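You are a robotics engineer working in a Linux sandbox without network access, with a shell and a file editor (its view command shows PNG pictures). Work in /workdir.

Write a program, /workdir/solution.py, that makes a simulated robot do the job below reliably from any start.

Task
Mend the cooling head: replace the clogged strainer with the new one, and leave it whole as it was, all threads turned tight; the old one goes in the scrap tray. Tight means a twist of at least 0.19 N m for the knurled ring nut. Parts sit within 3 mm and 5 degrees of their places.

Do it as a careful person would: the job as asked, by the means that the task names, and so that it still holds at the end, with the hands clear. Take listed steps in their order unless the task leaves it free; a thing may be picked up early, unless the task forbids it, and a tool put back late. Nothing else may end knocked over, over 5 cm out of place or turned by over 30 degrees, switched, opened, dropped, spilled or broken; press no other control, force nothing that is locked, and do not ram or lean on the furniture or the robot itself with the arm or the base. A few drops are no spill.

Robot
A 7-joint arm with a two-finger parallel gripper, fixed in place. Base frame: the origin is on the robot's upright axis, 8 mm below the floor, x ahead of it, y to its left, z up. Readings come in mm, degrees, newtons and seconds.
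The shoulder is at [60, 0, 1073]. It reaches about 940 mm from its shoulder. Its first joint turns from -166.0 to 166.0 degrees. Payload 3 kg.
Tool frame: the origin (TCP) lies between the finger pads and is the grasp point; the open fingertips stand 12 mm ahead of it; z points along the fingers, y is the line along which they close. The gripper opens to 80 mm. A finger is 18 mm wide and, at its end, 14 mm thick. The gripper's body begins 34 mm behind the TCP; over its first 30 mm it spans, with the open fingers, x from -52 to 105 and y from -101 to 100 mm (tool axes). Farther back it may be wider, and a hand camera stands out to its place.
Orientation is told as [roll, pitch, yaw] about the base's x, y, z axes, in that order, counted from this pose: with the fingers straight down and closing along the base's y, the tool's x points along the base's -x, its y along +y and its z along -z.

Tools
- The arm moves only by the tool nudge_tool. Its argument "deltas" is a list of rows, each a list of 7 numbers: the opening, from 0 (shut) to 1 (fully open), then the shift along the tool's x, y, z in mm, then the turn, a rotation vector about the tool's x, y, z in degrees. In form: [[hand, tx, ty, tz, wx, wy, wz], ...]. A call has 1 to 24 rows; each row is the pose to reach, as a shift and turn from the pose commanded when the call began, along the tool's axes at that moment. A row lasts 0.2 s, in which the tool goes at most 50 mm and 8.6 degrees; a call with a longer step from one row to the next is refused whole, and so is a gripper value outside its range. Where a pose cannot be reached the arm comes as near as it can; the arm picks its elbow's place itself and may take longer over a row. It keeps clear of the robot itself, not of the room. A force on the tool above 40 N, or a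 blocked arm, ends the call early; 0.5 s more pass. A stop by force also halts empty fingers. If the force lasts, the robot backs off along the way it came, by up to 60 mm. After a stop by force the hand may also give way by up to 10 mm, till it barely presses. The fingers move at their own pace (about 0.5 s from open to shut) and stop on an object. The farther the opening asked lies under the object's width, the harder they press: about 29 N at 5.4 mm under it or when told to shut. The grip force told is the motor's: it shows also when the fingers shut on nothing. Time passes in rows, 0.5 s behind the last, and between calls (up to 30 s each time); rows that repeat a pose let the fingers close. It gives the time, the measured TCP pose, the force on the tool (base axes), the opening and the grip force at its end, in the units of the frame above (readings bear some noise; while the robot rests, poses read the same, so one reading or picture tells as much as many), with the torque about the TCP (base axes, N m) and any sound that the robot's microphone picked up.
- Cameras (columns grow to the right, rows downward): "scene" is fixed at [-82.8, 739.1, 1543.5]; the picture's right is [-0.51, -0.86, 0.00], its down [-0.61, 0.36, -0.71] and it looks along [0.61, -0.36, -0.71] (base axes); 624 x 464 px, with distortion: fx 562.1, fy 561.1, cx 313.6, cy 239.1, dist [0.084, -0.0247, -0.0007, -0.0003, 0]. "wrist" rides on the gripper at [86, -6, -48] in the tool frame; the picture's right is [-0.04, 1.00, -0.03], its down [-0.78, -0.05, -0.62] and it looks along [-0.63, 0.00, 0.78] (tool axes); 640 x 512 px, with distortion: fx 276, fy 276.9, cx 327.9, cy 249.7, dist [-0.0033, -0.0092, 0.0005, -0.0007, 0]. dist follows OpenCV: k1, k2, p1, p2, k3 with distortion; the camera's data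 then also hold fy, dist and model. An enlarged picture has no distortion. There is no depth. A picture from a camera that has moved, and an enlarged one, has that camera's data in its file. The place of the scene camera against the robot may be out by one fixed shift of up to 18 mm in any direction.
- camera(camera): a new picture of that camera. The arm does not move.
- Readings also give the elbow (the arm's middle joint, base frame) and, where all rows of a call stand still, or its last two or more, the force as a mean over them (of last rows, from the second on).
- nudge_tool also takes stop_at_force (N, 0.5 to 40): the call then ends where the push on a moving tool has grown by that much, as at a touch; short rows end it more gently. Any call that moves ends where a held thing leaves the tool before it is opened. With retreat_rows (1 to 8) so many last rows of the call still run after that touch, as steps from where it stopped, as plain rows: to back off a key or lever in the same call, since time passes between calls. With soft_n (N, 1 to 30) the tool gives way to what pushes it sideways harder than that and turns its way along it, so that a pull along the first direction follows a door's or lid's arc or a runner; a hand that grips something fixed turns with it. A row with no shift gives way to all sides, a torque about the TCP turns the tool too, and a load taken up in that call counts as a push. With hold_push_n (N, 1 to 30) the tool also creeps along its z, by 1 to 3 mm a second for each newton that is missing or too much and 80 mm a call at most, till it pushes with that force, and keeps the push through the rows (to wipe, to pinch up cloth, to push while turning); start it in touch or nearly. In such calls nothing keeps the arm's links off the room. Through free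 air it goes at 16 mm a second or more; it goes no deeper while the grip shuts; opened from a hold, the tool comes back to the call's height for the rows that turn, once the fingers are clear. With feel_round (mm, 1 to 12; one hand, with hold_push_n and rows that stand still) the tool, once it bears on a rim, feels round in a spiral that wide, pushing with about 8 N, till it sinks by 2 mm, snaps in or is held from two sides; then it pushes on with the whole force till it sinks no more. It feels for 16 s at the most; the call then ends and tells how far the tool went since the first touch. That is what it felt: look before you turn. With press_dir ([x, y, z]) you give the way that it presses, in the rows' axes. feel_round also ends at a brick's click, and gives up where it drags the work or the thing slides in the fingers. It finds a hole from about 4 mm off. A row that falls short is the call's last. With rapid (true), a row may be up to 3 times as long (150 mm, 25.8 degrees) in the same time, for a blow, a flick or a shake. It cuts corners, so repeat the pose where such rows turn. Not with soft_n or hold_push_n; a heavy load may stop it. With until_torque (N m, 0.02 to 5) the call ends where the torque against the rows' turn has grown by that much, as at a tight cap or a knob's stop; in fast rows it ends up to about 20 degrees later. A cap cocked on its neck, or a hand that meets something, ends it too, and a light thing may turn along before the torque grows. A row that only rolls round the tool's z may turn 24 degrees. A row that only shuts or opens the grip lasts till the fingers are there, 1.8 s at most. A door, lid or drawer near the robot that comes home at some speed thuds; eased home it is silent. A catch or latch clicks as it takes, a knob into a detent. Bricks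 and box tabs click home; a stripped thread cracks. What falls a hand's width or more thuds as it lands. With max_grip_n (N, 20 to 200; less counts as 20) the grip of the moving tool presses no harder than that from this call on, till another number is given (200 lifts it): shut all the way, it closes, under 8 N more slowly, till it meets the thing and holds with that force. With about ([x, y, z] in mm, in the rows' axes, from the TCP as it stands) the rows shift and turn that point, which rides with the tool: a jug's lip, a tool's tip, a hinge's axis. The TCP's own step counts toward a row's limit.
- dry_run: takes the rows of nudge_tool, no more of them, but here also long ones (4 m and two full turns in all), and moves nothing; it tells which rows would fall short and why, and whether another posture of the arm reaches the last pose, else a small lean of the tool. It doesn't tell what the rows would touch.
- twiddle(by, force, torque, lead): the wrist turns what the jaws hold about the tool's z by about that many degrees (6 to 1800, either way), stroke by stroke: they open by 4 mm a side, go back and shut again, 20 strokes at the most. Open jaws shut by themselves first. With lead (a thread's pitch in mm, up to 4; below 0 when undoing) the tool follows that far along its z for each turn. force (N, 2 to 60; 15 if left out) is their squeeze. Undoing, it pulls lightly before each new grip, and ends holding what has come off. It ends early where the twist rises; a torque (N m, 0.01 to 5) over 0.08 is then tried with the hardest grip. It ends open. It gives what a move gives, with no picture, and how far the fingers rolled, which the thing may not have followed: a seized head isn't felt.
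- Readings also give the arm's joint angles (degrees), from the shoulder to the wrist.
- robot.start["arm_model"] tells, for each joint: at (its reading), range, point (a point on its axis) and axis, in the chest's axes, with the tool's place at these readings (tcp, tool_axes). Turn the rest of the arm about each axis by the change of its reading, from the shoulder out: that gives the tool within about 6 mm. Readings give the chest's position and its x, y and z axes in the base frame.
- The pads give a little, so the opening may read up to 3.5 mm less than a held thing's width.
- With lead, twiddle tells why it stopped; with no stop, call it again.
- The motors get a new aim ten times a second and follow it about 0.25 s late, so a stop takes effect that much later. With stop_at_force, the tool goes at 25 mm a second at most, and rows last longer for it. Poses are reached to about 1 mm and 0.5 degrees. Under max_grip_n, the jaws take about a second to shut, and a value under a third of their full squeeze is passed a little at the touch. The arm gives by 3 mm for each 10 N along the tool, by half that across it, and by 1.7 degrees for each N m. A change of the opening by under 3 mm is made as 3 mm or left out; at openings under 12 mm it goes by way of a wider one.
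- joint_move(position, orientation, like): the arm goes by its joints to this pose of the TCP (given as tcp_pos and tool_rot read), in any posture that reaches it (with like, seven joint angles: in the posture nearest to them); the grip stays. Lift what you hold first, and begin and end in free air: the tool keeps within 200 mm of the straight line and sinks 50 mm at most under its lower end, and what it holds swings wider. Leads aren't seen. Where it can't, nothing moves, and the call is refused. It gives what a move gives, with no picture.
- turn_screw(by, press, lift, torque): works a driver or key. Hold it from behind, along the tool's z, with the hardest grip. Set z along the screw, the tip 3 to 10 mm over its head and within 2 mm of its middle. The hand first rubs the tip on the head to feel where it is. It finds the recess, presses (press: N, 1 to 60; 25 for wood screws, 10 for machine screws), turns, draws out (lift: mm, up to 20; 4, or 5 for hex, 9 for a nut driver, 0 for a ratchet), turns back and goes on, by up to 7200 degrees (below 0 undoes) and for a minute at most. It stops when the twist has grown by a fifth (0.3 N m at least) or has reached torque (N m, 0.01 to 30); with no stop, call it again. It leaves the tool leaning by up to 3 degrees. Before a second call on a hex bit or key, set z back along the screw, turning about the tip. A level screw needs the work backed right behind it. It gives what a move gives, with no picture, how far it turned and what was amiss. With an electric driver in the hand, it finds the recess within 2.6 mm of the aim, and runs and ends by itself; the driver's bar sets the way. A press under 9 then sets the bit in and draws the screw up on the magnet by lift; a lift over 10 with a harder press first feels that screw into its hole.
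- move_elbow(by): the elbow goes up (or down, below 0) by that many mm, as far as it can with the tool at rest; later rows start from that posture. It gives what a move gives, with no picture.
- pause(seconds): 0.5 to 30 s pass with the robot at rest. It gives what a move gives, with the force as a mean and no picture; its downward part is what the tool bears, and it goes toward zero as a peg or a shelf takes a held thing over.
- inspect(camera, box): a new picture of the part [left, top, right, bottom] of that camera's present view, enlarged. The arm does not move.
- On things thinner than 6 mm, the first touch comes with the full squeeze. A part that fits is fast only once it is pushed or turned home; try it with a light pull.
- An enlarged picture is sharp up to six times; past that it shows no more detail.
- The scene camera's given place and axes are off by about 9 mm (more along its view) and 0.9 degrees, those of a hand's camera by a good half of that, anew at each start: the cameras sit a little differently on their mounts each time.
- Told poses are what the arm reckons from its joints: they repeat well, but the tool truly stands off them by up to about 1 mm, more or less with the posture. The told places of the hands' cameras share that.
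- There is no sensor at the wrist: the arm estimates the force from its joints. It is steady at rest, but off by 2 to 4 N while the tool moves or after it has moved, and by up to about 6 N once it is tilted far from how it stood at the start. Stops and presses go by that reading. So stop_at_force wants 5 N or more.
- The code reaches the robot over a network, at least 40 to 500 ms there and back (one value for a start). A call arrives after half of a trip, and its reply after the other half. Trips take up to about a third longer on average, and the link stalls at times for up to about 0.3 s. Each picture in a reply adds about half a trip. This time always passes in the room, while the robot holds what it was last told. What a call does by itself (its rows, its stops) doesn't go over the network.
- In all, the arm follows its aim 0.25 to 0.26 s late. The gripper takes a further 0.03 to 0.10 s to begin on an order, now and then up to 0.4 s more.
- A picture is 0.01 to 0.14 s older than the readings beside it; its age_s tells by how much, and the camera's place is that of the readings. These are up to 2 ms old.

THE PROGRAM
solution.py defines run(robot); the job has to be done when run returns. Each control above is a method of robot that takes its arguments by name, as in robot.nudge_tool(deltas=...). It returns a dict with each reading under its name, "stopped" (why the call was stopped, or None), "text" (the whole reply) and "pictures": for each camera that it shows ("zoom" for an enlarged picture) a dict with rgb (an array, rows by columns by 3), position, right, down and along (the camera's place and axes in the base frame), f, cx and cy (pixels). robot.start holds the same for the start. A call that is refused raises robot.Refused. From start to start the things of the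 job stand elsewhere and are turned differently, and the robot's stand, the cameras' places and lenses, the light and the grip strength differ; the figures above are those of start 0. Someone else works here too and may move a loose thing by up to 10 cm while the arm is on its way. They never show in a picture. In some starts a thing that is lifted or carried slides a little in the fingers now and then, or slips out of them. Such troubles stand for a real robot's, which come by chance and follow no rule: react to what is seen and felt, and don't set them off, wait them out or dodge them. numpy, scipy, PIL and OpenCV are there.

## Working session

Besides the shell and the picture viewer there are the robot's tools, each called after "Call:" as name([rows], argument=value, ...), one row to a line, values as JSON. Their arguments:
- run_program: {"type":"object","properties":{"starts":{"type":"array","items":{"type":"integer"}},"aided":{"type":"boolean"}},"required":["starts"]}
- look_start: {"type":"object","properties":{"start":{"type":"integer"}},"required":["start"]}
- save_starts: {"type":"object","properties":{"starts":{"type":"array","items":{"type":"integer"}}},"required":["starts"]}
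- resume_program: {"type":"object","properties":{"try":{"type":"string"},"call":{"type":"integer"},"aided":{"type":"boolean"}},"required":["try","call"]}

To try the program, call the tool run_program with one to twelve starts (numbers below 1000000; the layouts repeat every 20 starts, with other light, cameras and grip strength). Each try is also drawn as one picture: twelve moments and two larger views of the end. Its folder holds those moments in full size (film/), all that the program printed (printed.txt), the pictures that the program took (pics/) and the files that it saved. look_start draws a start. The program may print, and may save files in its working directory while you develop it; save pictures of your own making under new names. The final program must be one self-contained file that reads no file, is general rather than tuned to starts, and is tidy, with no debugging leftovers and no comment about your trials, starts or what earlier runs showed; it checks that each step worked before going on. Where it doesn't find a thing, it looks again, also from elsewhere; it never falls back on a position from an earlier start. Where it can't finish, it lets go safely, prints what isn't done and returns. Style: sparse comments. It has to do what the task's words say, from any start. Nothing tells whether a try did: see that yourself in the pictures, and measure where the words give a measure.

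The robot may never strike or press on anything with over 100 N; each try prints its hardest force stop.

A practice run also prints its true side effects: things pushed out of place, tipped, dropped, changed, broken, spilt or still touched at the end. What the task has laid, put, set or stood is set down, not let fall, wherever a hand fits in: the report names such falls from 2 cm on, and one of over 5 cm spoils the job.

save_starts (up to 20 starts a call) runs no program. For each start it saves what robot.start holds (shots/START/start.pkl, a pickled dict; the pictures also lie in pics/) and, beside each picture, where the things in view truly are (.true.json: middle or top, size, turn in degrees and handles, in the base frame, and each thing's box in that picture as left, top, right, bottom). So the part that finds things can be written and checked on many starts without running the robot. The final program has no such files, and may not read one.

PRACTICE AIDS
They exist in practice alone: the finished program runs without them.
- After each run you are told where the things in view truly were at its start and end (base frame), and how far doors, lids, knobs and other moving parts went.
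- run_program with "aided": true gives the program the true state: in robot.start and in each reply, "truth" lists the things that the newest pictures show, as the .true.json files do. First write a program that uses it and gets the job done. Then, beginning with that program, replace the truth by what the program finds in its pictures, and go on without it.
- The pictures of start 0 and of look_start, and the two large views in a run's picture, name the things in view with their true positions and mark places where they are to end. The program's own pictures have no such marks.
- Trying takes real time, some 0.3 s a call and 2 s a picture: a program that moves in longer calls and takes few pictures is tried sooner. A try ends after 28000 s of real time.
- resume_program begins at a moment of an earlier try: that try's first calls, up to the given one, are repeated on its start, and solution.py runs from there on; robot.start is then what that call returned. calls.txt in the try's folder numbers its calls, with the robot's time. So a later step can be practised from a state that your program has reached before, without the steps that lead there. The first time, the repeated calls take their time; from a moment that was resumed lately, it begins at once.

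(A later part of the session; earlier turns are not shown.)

```bash
cd /workdir/dev && cat p0_head.py p1_vision.py
```

```text
"""Replace the cooling head's strainer: nut off, cap off, swap, cap on, nut tight."""
import heapq
import itertools

import cv2
import numpy as np
from scipy.optimize import least_squares
from scipy.spatial.transform import Rotation

EX, EY, EZ = np.eye(3)
TOOL_DOWN = np.diag([-1.0, 1.0, -1.0])


class Failed(Exception):
    """The job cannot go on."""


class Retry(Exception):
    """A step went wrong in a way that a fresh look and another try may mend."""


def turn(axis, degrees=1.0):
    return Rotation.from_rotvec(np.asarray(axis, float) * degrees, degrees=True).as_matrix()


def turn_vector(R):
    return Rotation.from_matrix(R).as_rotvec(degrees=True)


def tool_axes(rpy):
    return Rotation.from_euler("xyz", rpy, degrees=True).as_matrix() @ TOOL_DOWN


def pointing_down(yaw):
    return turn(EZ, yaw) @ TOOL_DOWN


def unit(v):
    return v / np.maximum(np.linalg.norm(v, axis=-1, keepdims=True), 1e-9)


def norm(v):
    return np.linalg.norm(v, axis=-1)


def wrap(angle, period=360.0):
    return (angle + period / 2) % period - period / 2


def bearing(v):
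    return np.degrees(np.arctan2(v[1], v[0]))


def angle_between(a, b):
    return np.degrees(np.arccos(np.clip(unit(a) @ unit(b), -1, 1)))


def swing(a, b):
    """The smallest turn that takes direction a to direction b."""
    return turn(unit(np.cross(a, b)), angle_between(a, b))


def at_height(p, z):
    return np.array([p[0], p[1], z], float)


def grid(*axes):
    return np.stack(np.meshgrid(*axes, indexing="ij"), -1).reshape(-1, len(axes)).astype(float)


def best(scored):
    return max(scored, key=lambda item: item[0])


def span(half, step):
    n = int(np.ceil(half / step))
    return np.arange(-n, n + 1) * step


class Lathe:
    """A solid of revolution: an anticlockwise (radius, height) outline and its sharp rims."""

    CELL = 0.1

    def __init__(self, outline, rims, x=0.0):
        self.outline, self.rims, self.origin = np.array(outline, float), rims, x * EX
        self.low = self.outline[:, 1].min() - 1
        cells = np.round((self.outline - [0, self.low]) / self.CELL).astype(np.int32)
        mask = np.zeros(cells.max(0)[::-1] + 10, np.uint8)
        cv2.fillPoly(mask, [cells], 1)
        self.mask = cv2.erode(mask, np.ones((3, 3), np.uint8)).astype(bool)

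    def contains(self, points):
        q = points - self.origin
        col = np.hypot(q[..., 0], q[..., 1]) / self.CELL + 0.5
        row = (q[..., 2] - self.low) / self.CELL + 0.5
        rows, cols = self.mask.shape
        return self.mask[np.clip(row, 0, rows - 1).astype(int), np.minimum(col, cols - 1).astype(int)]

    def edges(self, eye, step):
        """Points and tangents of the rims and of the silhouette seen from eye."""
        eye = eye - self.origin
        points, tangents = [], []
        for r, z in self.outline[self.rims]:
            a = np.linspace(0, 2 * np.pi, max(12, int(2 * np.pi * r / step)), endpoint=False)
            points.append(np.stack([r * np.cos(a), r * np.sin(a), 0 * a + z], 1))
            tangents.append(np.stack([-np.sin(a), np.cos(a), 0 * a], 1))
        for (r0, z0), (r1, z1) in zip(self.outline, self.outline[1:]):
            if z1 - z0 < 2.5:
                continue
            cosine = (r0 + (r1 - r0) * (eye[2] - z0) / (z1 - z0)) / max(norm(eye[:2]), 1e-6)
            if abs(cosine) > 0.98:
                continue
            n = max(2, int((z1 - z0) / step))
            for a in np.arctan2(eye[1], eye[0]) + np.arccos(cosine) * np.array([1, -1]):
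                out = np.array([np.cos(a), np.sin(a), 0])
                along = (r1 - r0) * out + (z1 - z0) * EZ
                points.append(r0 * out + z0 * EZ + np.outer((np.arange(n) + 0.5) / n, along))
                tangents.append(np.tile(unit(along), (n, 1)))
        return np.vstack(points) + self.origin, np.vstack(tangents)


# Proportions of the parts in mm; their common size factor is measured at each start.
NIPPLE = [(0, 30), (3.2, 30), (3.2, 34.5), (4, 34.6), (2.77, 43.05), (0, 43.05)]
CAP = [Lathe([(11.6, 0), (17.86, 0), (17.86, 2.95), (15.1, 2.95), (15.1, 29), (13.78, 30), (0, 30),
              (0, 20), (11.6, 20)], [0, 1, 2, 3, 5]), Lathe(NIPPLE, [3, 4], 7), Lathe(NIPPLE, [3, 4], -7)]
NUT = [Lathe([(18.6, 1.1), (19.9, 0), (23.4, 0), (24, 1.2), (24, 14.2), (23.32, 15), (16.32, 15), (16.32, 10),
              (18.6, 10)], [0, 1, 2, 5, 6])]
STRAINER = [Lathe([(7.33, 0), (9.84, 0), (10.9, 1.18), (10.9, 28.82), (9.84, 30), (7.33, 30)], [0, 1, 2, 3, 4, 5])]
NECK = [Lathe([(11.5, 0), (18.62, 0), (18.62, 10.8), (17.53, 11.8), (12.55, 11.8), (11.5, 10.6)], [1, 3, 4, 5])]
NECK_TOP, NUT_SEAT, STRAINER_SEAT = 72.0, 66.6, 59.8
CLOSED_HEAD = CAP + [Lathe(NUT[0].outline + [0, NUT_SEAT - NECK_TOP], NUT[0].rims)]
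HEAD_BOXES = [[(-182, -47, 0), (51, 47, 10)], [(-26, -26, 0), (26, 26, 60)],
              [(-34, -33, 0), (-27, 33, 66)], [(-168, -25, 0), (-34, 25, 59)]]
# Shares of a model's edges that a picture has to confirm.
SURE, FOUND, LIKELY = 0.78, 0.64, 0.58


class Body:
    """A shape with the place of its foot, its axes and its size factor."""

    def __init__(self, shape, p, R=np.eye(3), size=1.0):
        self.shape, self.p, self.R, self.size = shape, np.array(p, float), R, size
        self.height = size * max(s.outline[:, 1].max() for s in shape)
        self.radius = size * max(s.outline[:, 0].max() for s in shape)
        self.axis = R[:, 2]
        self.centre = self.p + self.axis * self.height / 2
        self.tilt = angle_between(self.axis, EZ)
        self.yaw = bearing(R[:, 0])

    def moved(self, shift=0.0, R=np.eye(3)):
        """The body turned about its centre and shifted."""
        return Body(self.shape, self.centre + shift + R @ (self.p - self.centre), R @ self.R, self.size)

    def flipped(self):
        return self.moved(R=turn(self.R[:, 0], 180))

    def carried(self, start, end):
        """The body moved along with a tool that goes from one pose to another."""
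        R = end[1] @ start[1].T
        return Body(self.shape, end[0] + R @ (self.p - start[0]), R @ self.R, self.size)

    def rims(self):
        return self.p + self.size * np.vstack([s.edges(1e3 * EZ, 5)[0] for s in self.shape]) @ self.R.T

    def bottom(self):
        return self.rims()[:, 2].min()

    def contains(self, points):
        local = (points - self.p) @ self.R / self.size
        return np.any([s.contains(local) for s in self.shape], axis=0)

    def edges(self, view, others=(), step=1.5):
        """Edge points and tangents that nothing hides from the view."""
        eye = (view.eye - self.p) @ self.R / self.size
        points, tangents = map(np.vstack, zip(*[s.edges(eye, step) for s in self.shape]))
        points, tangents = self.p + self.size * points @ self.R.T, tangents @ self.R.T
        reach = np.cumsum(np.linspace(0.4, 1.8, 50))
        rays = points[:, None] + unit(view.eye - points)[:, None] * reach[:, None]
        hidden = np.any([b.contains(rays).any(1) for b in (self, *others)], axis=0)
        keep = np.flatnonzero(~hidden & view.shows(points))
        cells = view.project(points[keep]) // (0.7 * step * view.pixels_per_mm(self.centre))
        keep = keep[np.unique(cells @ [1, 4096], return_index=True)[1]]
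        return points[keep], tangents[keep]


class View:
    """An undistorted picture. mount is the camera's true shift and turn in its own axes."""

    def __init__(self, picture, mount=np.zeros(6), hand=None):
        self.focal = np.array([picture["f"], picture.get("fy", picture["f"])], float)
        self.middle = np.array([picture["cx"], picture["cy"]], float)
        self.rgb = np.ascontiguousarray(picture["rgb"], np.uint8)
        self.extent = np.array(self.rgb.shape[1::-1])
        if np.any(picture.get("dist", 0)):
            K = np.array([[self.focal[0], 0, self.middle[0]], [0, self.focal[1], self.middle[1]], [0, 0, 1]])
            maps = cv2.initUndistortRectifyMap(K, np.array(picture["dist"], float), None, K,
                                               tuple(map(int, self.extent)), cv2.CV_32FC1)
            self.rgb = cv2.remap(self.rgb, *maps, cv2.INTER_LINEAR, borderMode=cv2.BORDER_REPLICATE)
        self.told_eye = np.array(picture["position"], float)
        self.told_axes = np.array([picture[k] for k in ("right", "down", "along")], float).T
        self.hand = hand
        self.slopes = {}
        self.remount(mount)

    def remount(self, mount):
        self.eye = self.told_eye + self.told_axes @ mount[:3]
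        self.axes = self.told_axes @ turn(mount[3:])

    def project(self, points):
        q = (points - self.eye) @ self.axes
        return self.middle + self.focal * q[..., :2] / np.maximum(q[..., 2:], 1.0)

    def ray(self, pixels):
        q = (np.asarray(pixels, float) - self.middle) / self.focal
        return unit(np.concatenate([q, np.ones_like(q[..., :1])], -1) @ self.axes.T)

    def on_level(self, pixels, z):
        d = self.ray(pixels)
        return self.eye + d * (z - self.eye[2]) / np.minimum(d[..., 2:], -1e-3)

    def pixels_per_mm(self, point):
        return self.focal[0] / max((point - self.eye) @ self.axes[:, 2], 1.0)

    def passes(self, points, others):
        """How near the lines of sight to the points pass by other points."""
        return norm(np.cross(unit(points - self.eye), others - self.eye))

    def past(self, points, bodies):
        """Whether the points are seen, and well clear of the bodies."""
        clear = [self.passes(points, b.centre) > np.hypot(b.radius, b.height / 2) + 7 for b in bodies]
        return np.all([self.shows(points), *clear], axis=0)

    def shows(self, points):
        """Whether the points are in the picture and not behind the hand."""
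        pixels = self.project(points)
        seen = np.all((pixels > 3) & (pixels < self.extent - 4), axis=-1)
        if self.hand is not None:
            p, R, gap = self.hand
            eye = (self.eye - p) @ R
            way = (points - self.eye) @ R + 1e-9
            for low, high in hand_boxes(gap)[:-2]:
                a, b = (low - eye) / way, (high - eye) / way
                enter, leave = np.minimum(a, b).max(-1), np.maximum(a, b).min(-1)
                seen &= ~((enter < leave) & (enter > 0) & (enter < 1))
        return seen

    def slope(self, blur):
        """Colour gradients along columns and rows, as the contrast of a step edge."""
        blur = round(max(blur, 1.0) * 2) / 2
        if blur not in self.slopes:
            tone = cv2.GaussianBlur(np.log(self.rgb.astype(np.float32) + 25), (0, 0), blur)
            gain = np.hypot(blur, 1.2) * 2.5 / 8
            self.slopes[blur] = [cv2.Sobel(tone, cv2.CV_32F, dx, 1 - dx, scale=gain) for dx in (1, 0)]
        return self.slopes[blur]

    def normals(self, points, tangents):
        pixels = self.project(points)
        along = unit(self.project(points + 0.05 * tangents) - pixels)
        return pixels, along[..., ::-1] * [1, -1]

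    def contrast(self, pixels, normals, blur):
        """Colour steps across and along the expected edges at these pixels."""
        gx, gy = (sample(g, pixels) for g in self.slope(blur))
        nx, ny = normals[..., :1].astype(np.float32), normals[..., 1:].astype(np.float32)
        return gx * nx + gy * ny, gy * nx - gx * ny


def hand_boxes(gap):
    """Boxes in the tool frame round the fingertips, fingers, palm, wrist and camera."""
    h = gap / 2
    boxes = [[(-9, h, -9), (9, h + 15, 12)], [(-9, -h - 15, -9), (9, -h, 12)],
             [(-11, h + 6, -36), (11, h + 28, -6)], [(-11, -h - 28, -36), (11, -h - 6, -6)],
             [(-52, -101, -110), (24, 101, -34)], [(-58, -58, -300), (58, 58, -110)],
             [(24, -35, -110), (106, 35, -33.5)]]
    return np.array(boxes, float)


def sample(image, pixels):
    return cv2.remap(image, pixels.astype(np.float32), None, cv2.INTER_LINEAR)


def search(view, bodies, shifts, blur_mm, others=(), keep=1):
    """Slide each body over the shifts; the placings whose edges match best, with their scores."""
    found = []
    for body in bodies:
        points, tangents = body.edges(view, others, step=3.0)
        if len(points) < 15:
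            continue
        normals = view.normals(points, tangents)[1]
        blur = blur_mm * view.pixels_per_mm(body.centre)
        across, along = view.contrast(view.project(points + shifts[:, None]), normals, blur)
        edge = np.maximum(norm(across) - 1.5 * norm(along), 0)
        score = (edge / (edge + 0.12)).sum(1) / (len(points) + 10)
        for _ in range(keep):
            top = score.argmax()
            found.append((score[top], body.moved(shifts[top])))
            score[norm(shifts - shifts[top]) < 4 * blur_mm] = 0
    return sorted(found, key=lambda f: -f[0])[:keep]


def match_edges(view, body, window_mm, others=()):
    """For each model edge point, the picture's best edge along its normal."""
    points, tangents = body.edges(view, others)
    if len(points) == 0:
        return points, np.zeros((0, 2)), np.zeros((0, 2)), np.zeros(0)
    scale = view.pixels_per_mm(body.centre)
    window = max(window_mm * scale, 2.5)
    offsets = np.linspace(-window, window, 25)
    across = along = 0
    for slide in (-0.5, 0.5, 0):
        pixels, normals = view.normals(points + slide * tangents, tangents)
        line = pixels[:, None] + offsets[:, None] * normals[:, None]
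        a, b = view.contrast(line, normals[:, None], window / 8)
        across, along = across + a / 3, along + b / 3
    edge = norm(across)
    before, here, after = edge[:, :-2], edge[:, 1:-1], edge[:, 2:]
    clear = np.maximum(edge - norm(along), 0)[:, 1:-1] * ((here >= before) & (here > after))
    merit = clear / (clear + 0.12)
    top = (merit * np.exp(-(offsets[1:-1] / window) ** 2)).argmax(1)
    pick = np.arange(len(points)), top
    bend = np.minimum(before[pick] - 2 * here[pick] + after[pick], -1e-9)
    fine = np.clip(0.5 * (before[pick] - after[pick]) / bend, -0.5, 0.5)
    offset = offsets[top + 1] + fine * (offsets[1] - offsets[0])
    local = (points - body.p) @ body.R / body.size
    return local, pixels + offset[:, None] * normals, normals, merit[pick]


def edge_errors(view, body, match):
    local, pixels, normals, _ = match
    off = view.project(body.p + body.size * local @ body.R.T) - pixels
    return (off * normals).sum(1) / view.pixels_per_mm(body.centre)


def support(view, body, others=()):
    """The share of the body's visible edges that the picture confirms."""
    match = match_edges(view, body, 0.7, others)
    slack = max(0.3, 1.0 / view.pixels_per_mm(body.centre))
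    hits = (abs(edge_errors(view, body, match)) < slack) & (match[3] > 0.25)
    return hits.sum() / (len(hits) + 10)


def fit(view, build, spread, others=(), windows=(0.9, 0.6, 0.45)):
    """Adjust the parameters of build() until the body's edges lie on the picture's edges."""
    spread = np.array(spread, float)
    x = np.zeros(len(spread))
    for window in windows:
        match = match_edges(view, build(x), window, others)

        def errors(trial):
            return np.concatenate([edge_errors(view, build(trial), match) * match[3], 0.1 * trial / spread])

        x = least_squares(errors, x, x_scale=spread, loss="cauchy", f_scale=window / 7, max_nfev=20).x
    return build(x)
```

```bash
cd /workdir/dev && cat p2_colour.py p3_arm.py
```

```text
# Hue range in degrees, least saturation, most brightness against the bench.
COLOURS = {"blue": (190, 255, 0.45, 9), "brass": (24, 66, 0.36, 9), "red": (325, 382, 0.45, 9),
           "green": (55, 170, 0.1, 0.6)}


def colour_mask(view, colour, stricter=0.0):
    rgb = cv2.GaussianBlur(view.rgb.astype(np.float32), (0, 0), 1.0) + 1
    few = rgb[::4, ::4].reshape(-1, 3)
    greyness = few.min(1) / few.max(1)
    few = few[greyness >= min(0.72, np.quantile(greyness, 0.9))]
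    white = np.median(few[few.sum(1) >= np.quantile(few.sum(1), 0.6)], axis=0)
    hue, saturation, value = cv2.split(cv2.cvtColor(rgb / white, cv2.COLOR_RGB2HSV))
    low, high, least, most = COLOURS[colour]
    return ((hue - low) % 360 < high - low) & (saturation > least + stricter) & (value < most) & (value > 0.06)


def blobs(mask, least):
    """The pixels of each connected patch."""
    mask = cv2.morphologyEx(mask.astype(np.uint8), cv2.MORPH_CLOSE, np.ones((3, 3), np.uint8))
    count, labels, stats, _ = cv2.connectedComponentsWithStats(mask)
    return [np.argwhere(labels == i)[:, ::-1].astype(np.float32) for i in range(1, count) if stats[i, 4] >= least]


def colour_share(view, body, colour):
    """How much of the body's outline is filled with the colour."""
    inside = np.zeros(view.rgb.shape[:2], np.uint8)
    cv2.fillConvexPoly(inside, cv2.convexHull(view.project(body.rims()).astype(np.int32)), 1)
    return colour_mask(view, colour)[inside > 0].sum() / (inside.sum() + 1)


def colour_spots(view, colour, z):
    """Middle and area of the patches of a colour, taken to lie at height z."""
    spots = []
    for stricter in (0.0, 0.17):
        for pixels in blobs(colour_mask(view, colour, stricter), 5):
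            point = view.on_level(pixels.mean(0), z)
            if view.shows(point):
                spots.append((point, len(pixels) / view.pixels_per_mm(point) ** 2))
    return spots


def view_shifts(view, point, across, step, deep, deep_step):
    """A grid of shifts across and along the line of sight to the point."""
    axes = swing(view.axes[:, 2], point - view.eye) @ view.axes
    return grid(span(across, step), span(across, step), span(deep, deep_step)) @ axes.T


def attitudes(shape):
    """Three lists of ways that a part may rest: standing, lying and leaning."""
    def tilted(tilts, spin_step):
        spins = range(0, 180, spin_step) if shape is CAP else [0]
        return [turn(EZ, heading) @ turn(EY, tilt) @ turn(EZ, spin) for tilt in tilts for spin in spins
                for heading in np.linspace(0, 360, int(1.1 + 29 * np.sin(np.radians(tilt))), endpoint=False)]

    if shape is NUT:
        return tilted([0, 180], 0), tilted([15, 30, 90, 150, 165], 0), tilted([45, 60, 75, 105, 120, 135], 0)
    return tilted([0], 15), tilted([96 if shape is CAP else 90], 36), tilted([15, 30, 45, 60, 75, 112], 45)


def match_level(view, guess, others):
    """The best supported pose at the same height and lean as the guess, with its support."""
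    spins = span(24, 12) if guess.shape is CAP else [0]
    guesses = [guess.moved(R=turn(guess.axis, a)) for a in spins]
    found = [(0.0, guess)]
    for _, rough in search(view, guesses, grid(span(16, 1), span(16, 1), [0]), 0.6, others, keep=2):
        for _, start in search(view, [rough], grid(span(2.4, 0.3), span(2.4, 0.3), [0]), 0.2, others, keep=2):
            body = fit(view, lambda x: start.moved([*x[:2], 0], turn(start.axis, x[2])), [2, 2, 5], others)
            found.append((support(view, body, others), body))
    return best(found)


def match_part(view, guesses, deep, others):
    """The best supported pose near any of the guesses, with its support."""
    centre = guesses[0].centre
    distance = norm(centre - view.eye)
    coarse = view_shifts(view, centre, 15, 1.25, deep, 0.04 * distance)
    fine = view_shifts(view, centre, 2, 0.4, 0.045 * distance, 0.015 * distance)
    found = [(0.0, guesses[0])]
    for _, rough in search(view, guesses, coarse, 0.8, others, keep=6):
        leans = [rough.moved(R=turn(rough.R @ w)) for w in grid(span(5, 5), span(5, 5), [0])]
        for _, start in search(view, leans, fine, 0.25, others, keep=2):
            body = fit(view, lambda x: start.moved(x[:3], turn(x[3:])), [10] * 6, others)
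            leaning = abs(wrap(body.tilt, 90)) > 12
            found.append((support(view, body, others) - 0.05 * leaning, body))
        if best(found)[0] > SURE:
            break
    return best(found)


def match_held(view, guess):
    """The pose of a part in the fingers, where it can slide along the pads and swing between them."""
    R = view.hand[1]
    coarse, fine = (grid(span(reach, step), [0], span(reach, step)) @ R.T for reach, step in ((12, 1), (2.4, 0.3)))
    swings = [guess.moved(R=turn(R[:, 1], a)) for a in span(30, 6)]
    found = [(0.0, guess)]
    for rough in [guess] + [body for _, body in search(view, swings, coarse, 0.6, keep=5)]:
        for _, start in search(view, [rough.moved(R=turn(R[:, 1], a)) for a in span(4, 2)], fine, 0.2, keep=3):
            body = fit(view, lambda x: start.moved(R @ x[:3], turn(R @ x[3:])), [2, 0.5, 2, 1, 4, 5])
            found.append((support(view, body), body))
        if best(found)[0] > SURE:
            break
    return best(found)


def match_head(view, guess, across, deep, spins):
    shifts = view_shifts(view, guess.centre, across, 1.25, deep, max(deep / 6, 3))
    for _, start in search(view, [guess.moved(R=turn(EZ, a)) for a in spins], shifts, 0.8):
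        body = fit(view, lambda x: start.moved(x[:3], turn(EZ, x[3])), [deep] * 3 + [10], windows=(1.6, 1, 0.7, 0.5))
        return support(view, body), body
    return 0.0, guess


def calibrate(views, head):
    """Fit the head's place and size and the camera's mount, all but its height, to views of the closed head."""
    up = EZ @ views[0].told_axes
    spread = np.array([6, 6, 6, 0.6, 0.6, 0.6, 30, 30, 30, 10, 0.05])
    prior = np.array([*np.zeros(6), *head.p, head.yaw, head.size])

    def build(x):
        for view in views:
            view.remount(x[:6])
        return Body(head.shape, x[6:9], turn(EZ, x[9]), x[10])

    def solve(x, matches, scale):
        def errors(trial):
            body = build(trial)
            parts = [edge_errors(v, body, m) * m[3] for v, m in zip(views, matches)]
            return np.concatenate(parts + [0.3 * (trial - prior) / spread, [300 * trial[:3] @ up]])
        return least_squares(errors, x, x_scale=spread, loss="soft_l1", f_scale=scale).x

    alone = [match_head(view, head, 22, 24, [0])[1] for view in views]
    x = solve(prior, [match_edges(view, body, 0.7) for view, body in zip(views, alone)], 0.3)
    for window in (1.0, 0.6, 0.5):
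        body = build(x)
        x = solve(x, [match_edges(view, body, window) for view in views], 0.06)
    return build(x), x[:6]


def raised_points(views, bench):
    """Points on the edges of the tall things on the bench, from matching the views level by level."""
    first = views[0]
    rays = first.ray(np.dstack(np.meshgrid(*map(np.arange, first.extent))))
    rays /= np.minimum(rays[..., 2:], -1e-3)
    tones = [np.log(view.rgb.astype(np.float32).mean(2) + 25) for view in views]
    detail = [cv2.GaussianBlur(tone, (0, 0), 1.0) - cv2.GaussianBlur(tone, (0, 0), 3.0) for tone in tones]
    heights = np.arange(-24, 330, 4.0)
    misfits = []
    for height in heights:
        points = first.eye + rays * (bench + height - first.eye[2])
        squares = [(sample(d, view.project(points)) - detail[0]) ** 2 for view, d in zip(views[1:], detail[1:])]
        misfits.append(cv2.blur(np.mean(squares, axis=0), (7, 7)))
    misfits = np.array(misfits)
    least, height = misfits.min(0), heights[misfits.argmin(0)]
    sure = (least < 0.25 * cv2.blur(detail[0] ** 2, (7, 7))) & (misfits[heights < 12].min(0) > 3 * least)
    sure &= (abs(detail[0]) > 0.008) & (height > 44)
    points = first.eye + rays[sure] * (bench + height[sure, None] - first.eye[2])
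    cells, counts = np.unique(np.round(points[first.shows(points)] / 8), axis=0, return_counts=True)
    return 8 * cells[counts >= 3]


def cell_tones(view, cells):
    """The picture laid out on a map of the bench."""
    return np.log(sample(cv2.GaussianBlur(view.rgb, (0, 0), 0.8), view.project(cells)) + 25.0)


def plain_cells(views, cells, limit):
    """Which cells of a map of the bench show no edge."""
    tone = cv2.GaussianBlur(np.median([cell_tones(view, cells) for view in views], axis=0), (0, 0), 1.0)
    edges = np.hypot(*np.gradient(tone, axis=(0, 1))).max(2) > limit
    _, labels, stats, _ = cv2.connectedComponentsWithStats(edges.astype(np.uint8))
    return ~edges | (stats[labels, 4] < 12)
class Arm:
    """Moves in the base frame and takes pictures."""

    MID_YAW = 45.0

    def __init__(self, robot):
        self.robot, self.state = robot, robot.start
        self.p, self.R = self.pose()
        self.opening = 80.0
        self.mount = np.zeros(6)
        self.shoulder = np.array(robot.start["chest position"]) + robot.start["arm_model"]["point"][0]
        self.idle_twists = []

    def pose(self):
        return np.array(self.state["tcp_pos"], float), tool_axes(self.state["tool_rot"])

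    def gap(self):
        return self.state["finger_gap"]

    def twist(self):
        """The torque that resists a clockwise turn, less what the arm reads when it is free."""
        return self.state["wrist_torque"][2] - np.median(self.idle_twists[-40:])

    def outward(self, p):
        return bearing(p - self.shoulder)

    def split(self, p, R):
        """Lean and yaw of the tool, the yaw counted within the wrist's range."""
        lean = swing(-EZ, R[:, 2])
        middle = self.outward(p) + self.MID_YAW
        return turn_vector(lean), middle + wrap(bearing(-lean.T @ R[:, 0]) - middle)

    def stretch(self, p, R):
        """How far the wrist is beyond an easy reach."""
        return max(norm(p - 210 * R[:, 2] - self.shoulder) - 760, 0)

    def may_reach(self, p, R):
        return self.stretch(p, R) < 60 and abs(self.split(p, R)[1] - self.outward(p) - self.MID_YAW) < 152

    def line(self, start, end, step, turn_step=7.5):
        (lean0, yaw0), (lean1, yaw1) = self.split(*start), self.split(*end)
        n = max(norm(end[0] - start[0]) / step, (norm(lean1 - lean0) + abs(yaw1 - yaw0)) / turn_step, 1)
        return [(start[0] + t * (end[0] - start[0]),
                 turn(lean0 + t * (lean1 - lean0)) @ pointing_down(yaw0 + t * (yaw1 - yaw0)))
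                for t in np.linspace(0, 1, int(np.ceil(n)) + 1)[1:]]

    def row(self, p, R):
        return [self.opening / 80, *map(float, (p - self.p) @ self.R), *map(float, turn_vector(self.R.T @ R))]

    def send(self, rows, p, R, **limits):
        """Run rows that end at p, R and keep track of the commanded pose. False if they ended early."""
        self.state = self.robot.nudge_tool(deltas=rows, **limits)
        at, axes = self.pose()
        stopped = self.state["stopped"] or ""
        if "on the row's line" in stopped and norm(turn_vector(self.R.T @ R)) < 1:
            way = unit(p - self.p)
            p = self.p + way * ((at - self.p) @ way)
        elif stopped:
            p, R = at, axes
        short = norm(at - p) > 7 or norm(turn_vector(R.T @ axes)) > 3 or "out of reach" in self.state["text"]
        self.p, self.R = (at, axes) if short else (p, R)
        if not (stopped or short) and norm(np.array(self.state["contact_force"])) < 4 and norm(at - p) < 2:
            self.p, self.R = p + 0.25 * (at - p), R @ turn(turn_vector(R.T @ axes), 0.2)
            if self.opening > 0 and R[2, 2] < -0.99:
                self.idle_twists.append(self.state["wrist_torque"][2])
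        return not (stopped or short)

    def move(self, p, R=None, step=40.0, **limits):
        poses = self.line((self.p, self.R), (np.array(p, float), self.R if R is None else R), step)
        while poses:
            part, poses = poses[:22], poses[22:]
            if not self.send([self.row(*pose) for pose in part], *part[-1], **limits):
                return False
        return True

    def reaches(self, p, R):
        rows = np.array([self.row(*pose) for pose in self.line((self.p, self.R), (p, R), 200, 40)])
        for before, row in zip(rows, rows[1:]):
            if norm(row[4:] - before[4:]) > 180:
                row[4:] -= 360 * unit(row[4:])
        return "would fall short" not in self.robot.dry_run(deltas=rows.tolist())["text"]

    def roll(self, degrees, step=22.0, **limits):
        """Turn about the tool's z; above 0 is clockwise as seen from the wrist."""
        angles = np.linspace(0, degrees, int(np.ceil(abs(degrees) / step)) + 1)[1:]
        rows = [[self.opening / 80, 0, 0, 0, 0, 0, float(a)] for a in angles]
        return self.send(rows, self.p, self.R @ turn(EZ, degrees), **limits)

    def jaws(self, opening):
        self.opening = float(np.clip(opening, 0, 80))
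        self.send([self.row(self.p, self.R)] * 4, self.p, self.R)

    def look(self, camera="wrist"):
        picture = self.robot.camera(camera=camera)["pictures"][camera]
        return self.as_view(picture, camera)

    def as_view(self, picture, camera):
        return View(picture, self.mount, (*self.pose(), self.gap())) if camera == "wrist" else View(picture)

    def zoom(self, point, radius, camera="wrist"):
        """An enlarged picture of the ball of that radius round the point."""
        start = self.robot.start
        data = start["pictures"][camera]
        lens = View(data, self.mount if camera == "wrist" else np.zeros(6))
        if camera == "wrist":
            p, R = self.pose()
            point = start["tcp_pos"] + tool_axes(start["tool_rot"]) @ R.T @ (point - p)
        ball = (point + radius * unit(grid(*[(-1, 0, 1)] * 3)) - lens.eye) @ lens.axes
        flat = np.clip(ball[:, :2] / np.maximum(ball[:, 2:], 1), -1.5, 1.5)
        k1, k2 = data["dist"][:2]
        r2 = (flat ** 2).sum(1, keepdims=True)
        pixels = lens.middle + lens.focal * flat * (1 + k1 * r2 + k2 * r2 ** 2)
        half = lens.extent / 2 * np.clip((np.ptp(pixels, axis=0) / lens.extent).max(), 1 / 6, 1)
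        middle = np.clip((pixels.min(0) + pixels.max(0)) / 2, half, lens.extent - half)
        box = [int(round(v)) for v in (*(middle - half), *(middle + half))]
        return self.as_view(self.robot.inspect(camera=camera, box=box)["pictures"]["zoom"], camera)
```

```bash
cd /workdir/dev && sed -n 1,400p p4_job.py
```

```text
class Tray:
    RIM, FLOOR = 28.0, 3.5

    def __init__(self, centre, yaw, half):
        self.centre, self.R, self.half = centre, turn(EZ, yaw), half

    @classmethod
    def find(cls, view, bench, near):
        """The tray-sized red rectangle that is nearest to the point."""
        trays = []
        for stricter in (0.0, 0.12):
            for pixels in blobs(colour_mask(view, "red", stricter), 300):
                outline = view.on_level(cv2.convexHull(pixels)[:, 0], bench + 0.7 * cls.RIM)[:, :2].astype(np.float32)
                centre, sides, yaw = cv2.minAreaRect(outline)
                if 72 < min(sides) and max(sides) < 160 and cv2.contourArea(outline) > 0.82 * np.prod(sides):
                    trays.append(cls(at_height(centre, bench), yaw, np.array(sides) / 2 - 2))
        return min((t for t in trays if norm(t.centre - near) < 450), key=lambda t: norm(t.centre - near), default=None)

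    def margin(self, point):
        """How far inside the rim the point is."""
        return (self.half - abs((point - self.centre) @ self.R)[..., :2]).min(-1)

    def rim(self):
        square = grid(span(1, 0.125), span(1, 0.125), [0.5, 1])
        return self.centre + square[abs(square[:, :2]).max(1) == 1] * [*self.half, self.RIM] @ self.R.T


class Site:
    """The fixed head, the bench round it and the room that they leave for the hand."""

    CELL, HALF = 2.0, 340.0

    def __init__(self, head, views, outward):
        self.neck, self.size, self.cap_yaw = head.p, head.size, head.yaw
        self.bench = head.p[2] - NECK_TOP * self.size
        self.origin = at_height(head.p, self.bench)
        self.facing = outward + wrap(head.yaw + 90 - outward, 180)
        self.socket = Body(NECK, head.p - NECK[0].outline[:, 1].max() * self.size * EZ, size=self.size)

        # The nipples stand in line with the tube, and the dark plate shows on which side that is.
        def plate_brightness(R):
            plate = self.origin + grid(range(-172, -60, 6), span(42, 6), [10]) @ R.T * self.size
            return np.quantile(sample(views[0].rgb, views[0].project(plate)[None]).max(-1), 0.3)

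        self.R = min(head.R, turn(EZ, 180) @ head.R, key=plate_brightness)
        solid = [grid(*(np.linspace(a, b, int((b - a) / 9) + 2) for a, b in zip(*box))) for box in HEAD_BOXES]
        raised = raised_points(views, self.bench)
        self.tall = raised[(norm(raised - self.origin) < 600) & ~self.over_head(raised, 30)]
        self.fixed = np.vstack([self.origin + self.size * np.vstack(solid) @ self.R.T, self.tall])
        self.first_view = None

        steps = span(self.HALF, self.CELL)
        self.cells = self.origin + grid(steps, steps, [0]).reshape(len(steps), len(steps), 3)
        plain = plain_cells(views, self.cells, 0.018) & views[0].shows(self.cells) & ~self.over_head(self.cells, 0)
        labels = cv2.connectedComponents(cv2.erode(plain.astype(np.uint8), np.ones((3, 3))), connectivity=4)[1]
        beside_plate = labels[self.over_head(self.cells, 45) & (labels > 0)]
        self.free = labels == np.bincount(beside_plate, minlength=2)[1:].argmax() + 1

    def over_head(self, points, margin):
        local = ((points - self.origin) @ self.R)[..., :2]
        low, high = self.size * np.array(HEAD_BOXES[0])[:, :2]
        return np.all((local > low - margin) & (local < high + margin), axis=-1)

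    def away(self, points):
        """The directions from the head's middle line to points on the bench."""
        along = np.clip((points - self.origin) @ self.R[:, :1], HEAD_BOXES[0][0][0], 0)
        return unit(points - self.origin - along * self.R[:, 0])

    def way_round(self, point):
        """From beyond the head's free end to the point."""
        x, y, _ = (point - self.origin) @ self.R
        corner = [[70, 70 * np.sign(y), 0]] if x < 50 else []
        return [*(self.origin + np.array([[88, 0, 0], *corner]) @ self.R.T), at_height(point, self.bench)]

    def seat(self, part):
        return Body(part.shape, self.origin + part.seat * self.size * EZ, turn(EZ, self.cap_yaw), self.size)

    def room(self, points):
        """The distance from each point to the nearest thing on the bench, or to its edge."""
        room = cv2.distanceTransform(np.pad(self.free.astype(np.uint8), 1), cv2.DIST_L2, 5)[1:-1, 1:-1]
        cells = ((points - self.origin)[:, 1::-1] + self.HALF) / self.CELL
        return self.CELL * sample(room, cells[None])[0]

    def look_again(self, view, spot, known):
        """Strike from the free bench what has come near the spot. True if there is nothing."""
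        new = ~plain_cells([view], self.cells, 0.05) & (norm(self.cells - spot) < 55)
        new &= view.past(self.cells, known) & (cv2.erode(self.free.astype(np.uint8), np.ones((9, 9))) > 0)
        self.free &= ~new
        return new.sum() < 12

    def changes(self, view, known, z):
        """Middles of the patches that differ from the first view, taken to lie at height z."""
        first = self.first_view = self.first_view or view
        closed = Body(CLOSED_HEAD, self.neck - 8 * EZ, size=self.size)
        seen = view.past(self.cells, known) & first.past(self.cells, [closed])
        shift = cell_tones(view, self.cells) - cell_tones(first, self.cells)
        changed = seen & (abs(shift - np.median(shift[self.free], axis=0)).max(-1) > 0.1)
        patches = blobs(cv2.morphologyEx(changed.astype(np.uint8), cv2.MORPH_OPEN, np.ones((4, 4))), 60)
        middles = [self.origin + at_height(cells.mean(0)[::-1] * self.CELL - self.HALF, 0)
                   for cells in patches if len(cells) < 1500]
        return [view.on_level(view.project(middle), z) for middle in middles]


def clearance(points, p, R, opening, lift):
    """The hand's least distance from the points on a straight way down to p, R."""
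    boxes = hand_boxes(opening)
    points = points[norm((points - p)[:, :2]) < 160 + 300 * norm(R[:2, 2])]
    local = ((points - p - np.arange(0, lift + 25, 25)[:, None, None] * EZ) @ R).reshape(-1, 3).T.copy()
    return min(np.maximum(low - local, local - high).max(0).min(initial=100) for low, high in boxes[..., None])


def lowest(boxes, R):
    """How far below the TCP these boxes of the hand reach."""
    return -np.minimum(boxes[:, 0] * R[2], boxes[:, 1] * R[2]).sum(1).min()


def upright_pitch(axis):
    """The hand's pitch that makes this axis, given in the tool frame, most nearly upright."""
    return np.degrees(np.arctan2(axis[0], -axis[2]))


def least_lean(axis):
    """How much a held part still leans when the hand is pitched as far as it can be near the bench."""
    return angle_between(turn(EY, np.clip(upright_pitch(axis), -28, 55)) @ axis, -EZ)


class Part:
    """A loose part. hold is the TCP's height over its foot, mark and area tell of its coloured patch."""

    def __init__(self, name, shape, colour, seat, hold, width, mark, area):
        self.name, self.shape, self.colour, self.seat = name, shape, colour, seat
        self.hold, self.width, self.mark, self.area = hold, width, mark, area
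        self.body, self.fell, self.tried = None, False, []


class Job:
    HOVER, LOW = 60.0, 82.0
    STROKE, PITCH = 240.0, 1.0
    # Shift from the head (outward, left, up from the bench) and outward lean of the hand.
    LOOKOUTS = [((-70, 0, 340), 0), ((0, -130, 370), 0), ((0, 130, 370), 0),
                ((-100, 0, 400), 25), ((-150, -300, 430), 18), ((-150, 300, 430), 18)]

    def __init__(self, robot):
        self.arm = Arm(robot)
        self.nut = Part("ring nut", NUT, "blue", NUT_SEAT, hold=18, width=47.5, mark=8, area=1400)
        self.cap = Part("cap", CAP, "brass", NECK_TOP, hold=26, width=30.2, mark=37, area=120)
        self.old = Part("clogged strainer", STRAINER, "green", STRAINER_SEAT, hold=28, width=21.8, mark=15, area=550)
        self.new = Part("new strainer", STRAINER, "brass", STRAINER_SEAT, hold=28, width=21.8, mark=15, area=650)
        self.parts = [self.nut, self.cap, self.old, self.new]
        self.site = self.tray = self.held = self.held_at = self.least_gap = None

    # Moving

    def go(self, p, R=None, **how):
        arrived = self.arm.move(p, R, **how)
        self.check_hold()
        if not arrived:
            raise Retry("the arm was stopped on its way")

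    def touch_down(self, p, force):
        """Sink slowly to p. True if something was met on the way."""
        met = not self.arm.move(p, step=1.5, stop_at_force=force)
        self.check_hold()
        return met

    def check_hold(self):
        """Notice a slip; whatever the fingers have closed on instead is set down before they open."""
        arm, site, part = self.arm, self.site, self.held
        if not part or arm.gap() > self.least_gap:
            return
        self.held = None
        arm.jaws(0)
        if arm.gap() > 4:
            arm.move(at_height(arm.p, site.bench + 12), step=2, stop_at_force=7)
        arm.jaws(part.width + 20)
        part.body = Body(part.shape, at_height(arm.p, site.bench), size=site.size)
        part.fell = True
        if self.on_neck(part):
            part.body = site.seat(part)
        raise Retry(f"the {part.name} slipped out of the fingers")

    def cruise(self):
        """A height at which the hand and what it holds pass over the head."""
        return max(body.rims()[:, 2].max() for body in self.others(self.held)) + 46

    def obstacles(self, part):
        return np.vstack([self.site.fixed, self.tray.rim(), *(body.rims() for body in self.others(part))])

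    def high_route(self, p, R):
        """Up and across; wide turns and climbs are made over the neck, where there is room."""
        arm, cruise = self.arm, self.cruise()
        start, end = max(arm.p[2], cruise), max(p[2], cruise)
        stations = [(at_height(arm.p, start), arm.R), (at_height(p, end), R)]
        if abs(arm.split(p, R)[1] - arm.split(arm.p, arm.R)[1]) > 50 or abs(end - start) > 90:
            stations[1:1] = [(at_height(self.site.neck, start), arm.R), (at_height(self.site.neck, end), R)]
        return stations

    def low_route(self, p, R):
        """Keep a held part low, and take it on and off the head at the free end, away from the bench's edge."""
        arm, site, cruise = self.arm, self.site, self.cruise()
        over_neck, before, after = at_height(site.neck, cruise), [], []
        way = [(arm.p, arm.R), (p, R)]
        if norm((arm.p - site.neck)[:2]) < 15:
            before = [(at_height(arm.p, cruise), arm.R), (over_neck, R)]
            way = [(q, R) for q in site.way_round(p)]
        elif norm((p - site.neck)[:2]) < 15:
            after = [(over_neck, arm.R), (at_height(p, cruise), R)]
            way = [(q, arm.R) for q in site.way_round(arm.p)[::-1]]
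        poses = way[:1] + [pose for leg in zip(way, way[1:]) for pose in arm.line(*leg, 15)]
        points = self.obstacles(self.held)
        for level in np.arange(site.bench + self.LOW, cruise + 1, 8):
            lifted = [(at_height(q, level), axes) for q, axes in poses]
            if all(arm.stretch(*pose) < 30 and norm(points - pose[0]).min() > 44
                   and clearance(points, *pose, arm.gap(), cruise - level) > 10 for pose in lifted):
                rise = [[(at_height(q, cruise), axes)] for q, axes in (way[0], way[-1])]
                way = [(at_height(q, level), axes) for q, axes in way]
                return (before and before + rise[0]) + way + (after and rise[1] + after)
        return self.high_route(p, R)

    def travel(self, p, R):
        arm = self.arm
        if norm((p - arm.p)[:2]) < 15 and norm(turn_vector(arm.R.T @ R)) < 12:
            stations = [(at_height(arm.p, max(p[2], arm.p[2])), arm.R)]
        else:
            stations = self.low_route(p, R) if self.held else self.high_route(p, R)
        for q, axes in stations:
            if norm(q - arm.p) > 4 or norm(turn_vector(arm.R.T @ axes)) > 3:
                self.go(q, axes, step=18 if self.held else 40)
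        if norm(p - arm.p) > 0.5 or norm(turn_vector(arm.R.T @ R)) > 0.5:
            self.go(p, R, step=18)

    def choose(self, options, part):
        """The cheapest of the (cost, p, R) that the arm reaches with the hand clear of all but the part."""
        arm, site, points = self.arm, self.site, self.obstacles(part)
        cruise, tries = self.cruise(), 0
        queue = [(cost + 0.5 * arm.stretch(p, R), i, False) for i, (cost, p, R) in enumerate(options)]
        heapq.heapify(queue)
        while queue and tries < 30:
            cost, i, rated = heapq.heappop(queue)
            _, p, R = options[i]
            if rated:
                tries += 1
                if arm.reaches(p, R):
                    return p, R
            elif p[2] - lowest(hand_boxes(0)[2:], R) > site.bench + 3 and arm.may_reach(p, R):
                room = clearance(points, p, R, self.opening(part, R), max(cruise - p[2], self.HOVER))
                if room > 0:
                    heapq.heappush(queue, (cost + 3 * max(14 - room, 0), i, True))
        return None

    def turn_cost(self, yaw):
        now = self.arm.split(self.arm.p, self.arm.R)[1]
        return 0.12 * abs(wrap(yaw - self.site.facing)) + 0.04 * abs(wrap(yaw - now))

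    def lookout(self, origin, shift, lean):
        yaw = self.arm.outward(origin)
        return origin + turn(EZ, yaw) @ shift, pointing_down(yaw) @ turn(EY, -lean)

    # Getting to know the place

    def spot_head(self, camera):
        """Look among the blue patches for the nut with the cap in it."""
        view = self.arm.look(camera)
        guesses = []
        for pixels in blobs(colour_mask(view, "blue"), 25):
            middle, sides, _ = cv2.minAreaRect(pixels)
            sight = view.ray(middle)
            width = np.ptp(view.ray(pixels) @ unit(np.cross(sight, EZ))) + 0.5 / view.focal[0]
            point = view.eye + sight * 49 / width
            if norm(point - self.arm.shoulder) < 1100 and min(sides) > 0.35 * max(sides):
                guesses.append(point)
        found = [(LIKELY, None)]
        for point in sorted(guesses, key=lambda p: norm(view.project(p) - view.extent / 2))[:5]:
            close = self.arm.zoom(point + 12 * EZ, 50, camera)
            guess = Body(CLOSED_HEAD, point - 3 * EZ, size=1.03)
            score, head = match_head(close, guess, 12, 0.18 * norm(point - view.eye), range(0, 180, 20))
            if colour_share(close, Body(CAP[1:], head.p, head.R, head.size), "brass") > 0.15:
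                found.append((score, head))
            if best(found)[0] > 0.7:
                break
        return best(found)[1]

    def find_head(self):
        arm = self.arm
        height = arm.robot.start["tcp_pos"][2]
        for sweep in (0, 45, -45, 90, -90, 20, -20):
            head = self.spot_head("scene")
            if head:
                yaw = arm.outward(head.p)
                self.go(at_height(head.p - 130 * turn(EZ, yaw) @ EX, height), pointing_down(yaw))
                head = self.spot_head("wrist")
            if not head:
                self.go(at_height(arm.shoulder + 480 * turn(EZ, sweep) @ EX, height), pointing_down(sweep))
                head = self.spot_head("wrist")
            if head:
                return head
        raise Failed("the cooling head was not found")

    def feel_nut(self, head, doubt):
        """How much higher the nut's top is than the head's model has it, by a touch with the fingertips."""
        top = head.p + (12.1 + (NUT_SEAT + 15 - NECK_TOP) * head.size) * EZ
        self.go(top + 50 * EZ, pointing_down(self.arm.outward(top)))
        self.arm.jaws(37 * head.size)
        self.go(top + doubt * EZ, stop_at_force=10)
        if not self.touch_down(top - doubt * EZ, 7):
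            raise Retry("the nut was not felt where it was seen")
        rise = self.arm.pose()[0][2] - top[2]
        self.go(top + 55 * EZ, step=20)
        return rise

    def measure_head(self, head):
        """Fix the neck's axis and the camera's mount by views from all round, the height by touch."""
        arm = self.arm
        out = arm.outward(head.p)
        self.go(head.p + 140 * EZ, pointing_down(out))
        views = [arm.zoom(head.centre, 55)]
        head = match_head(views[0], head, 22, 30, [-10, 0, 10])[1]
        for yaw, aside in ((0, 45), (80, 0), (160, 0), (0, -45), (-80, 0)):
            self.go(head.p + turn(EZ, out) @ [0, aside, 92], pointing_down(out + yaw))
            views.append(arm.zoom(head.centre - 4 * EZ, 46))
        head, mount = calibrate(views, head)
        if sorted(support(view, head) for view in views)[1] < LIKELY:
            raise Retry("the views of the head do not agree")
        rise = self.feel_nut(head, 32)
        arm.mount = mount + [*(rise * EZ @ views[0].told_axes), 0, 0, 0]
        return head.moved(rise * EZ)

    def survey(self):
        arm = self.arm
        arm.opening, arm.mount = 80.0, np.zeros(6)
        head = self.measure_head(self.find_head())
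        arm.opening = 80.0
        origin = head.p - NECK_TOP * head.size * EZ
        views = []
        for shift in ((-245, 0, 385), (-200, 70, 430), (-155, 0, 475), (-200, -70, 430), (-200, 0, 430)):
            self.go(*self.lookout(origin, shift, 18))
            views.insert(0, arm.look())
        self.site = Site(head, views, arm.outward(head.p))
        for part in (self.nut, self.cap, self.old):
            part.body = self.site.seat(part)
        self.seek_tray()
        self.seek(self.new)

    def overviews(self):
        for shift, lean in self.LOOKOUTS:
            pose = self.lookout(self.site.origin, shift, lean)
            if self.arm.reaches(*pose):
                self.travel(*pose)
                yield self.arm.look()

    def seek_tray(self):
        for view in self.overviews():
            tray = Tray.find(view, self.site.bench, self.site.origin)
            if tray:
                self.tray = tray
                return
        raise Failed("the scrap tray was not found")

    # Finding the parts

    def others(self, part):
        return [other.body for other in self.parts if other.body and other is not part] + [self.site.socket]

    def neighbours(self, part, point):
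        return [body for body in self.others(part) if norm(body.centre - point) < 70]

    def leads(self, part, view):
        """The likeliest places of the part, each with the height over its foot that it stands for."""
        site, z = self.site, self.site.bench + 25
        last = view.project(part.body.centre if part.body else site.neck)
        spots = [(0.5, point, part.shape[0].outline[:, 1].max() / 2) for point in site.changes(view, self.others(part), z)]
        spots += [(abs(np.log(area / part.area)), point, part.mark)
                  for point, area in colour_spots(view, part.colour, z) if 0.12 < area / part.area < 4]
        leads = []
        for _, point, mark in sorted(spots, key=lambda spot: spot[0] + norm(view.project(spot[1]) - last) / 100):
            in_the_open = norm(point - site.origin) < 550 and view.passes(point, site.tall).min(initial=99) > 8
            if in_the_open and all(norm(point - other) > 10 for other, _ in leads):
                leads.append((point, mark))
        return leads[:6]

    def seek(self, part, misses=()):
        """Search the bench for the part: standing first, then lying, then leaning."""
        site = self.site
        for view in self.overviews():
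            leads, close_ups = self.leads(part, view), {}
            for ways, (i, (point, mark)) in itertools.product(attitudes(part.shape), enumerate(leads)):
                if i not in close_ups:
                    close_ups[i] = self.arm.zoom(point, 50)
                guesses = [Body(part.shape, point - mark * site.size * R[:, 2], R, site.size) for R in ways]
                deep = 85 if site.over_head(point, 50) else 20
                score, body = match_part(close_ups[i], guesses, deep, self.neighbours(part, point))
                height, sight = body.bottom() - site.bench, body.centre - view.eye
                on_head = height > 6 and site.over_head(body.centre, 10)
                if not on_head:
                    body = body.moved(-height * sight / sight[2])
                if score > FOUND and (on_head or abs(height) < 25) and all(norm(body.centre - p) > 15 for p in misses):
                    part.body = self.plumb(body, 8)
                    return
```

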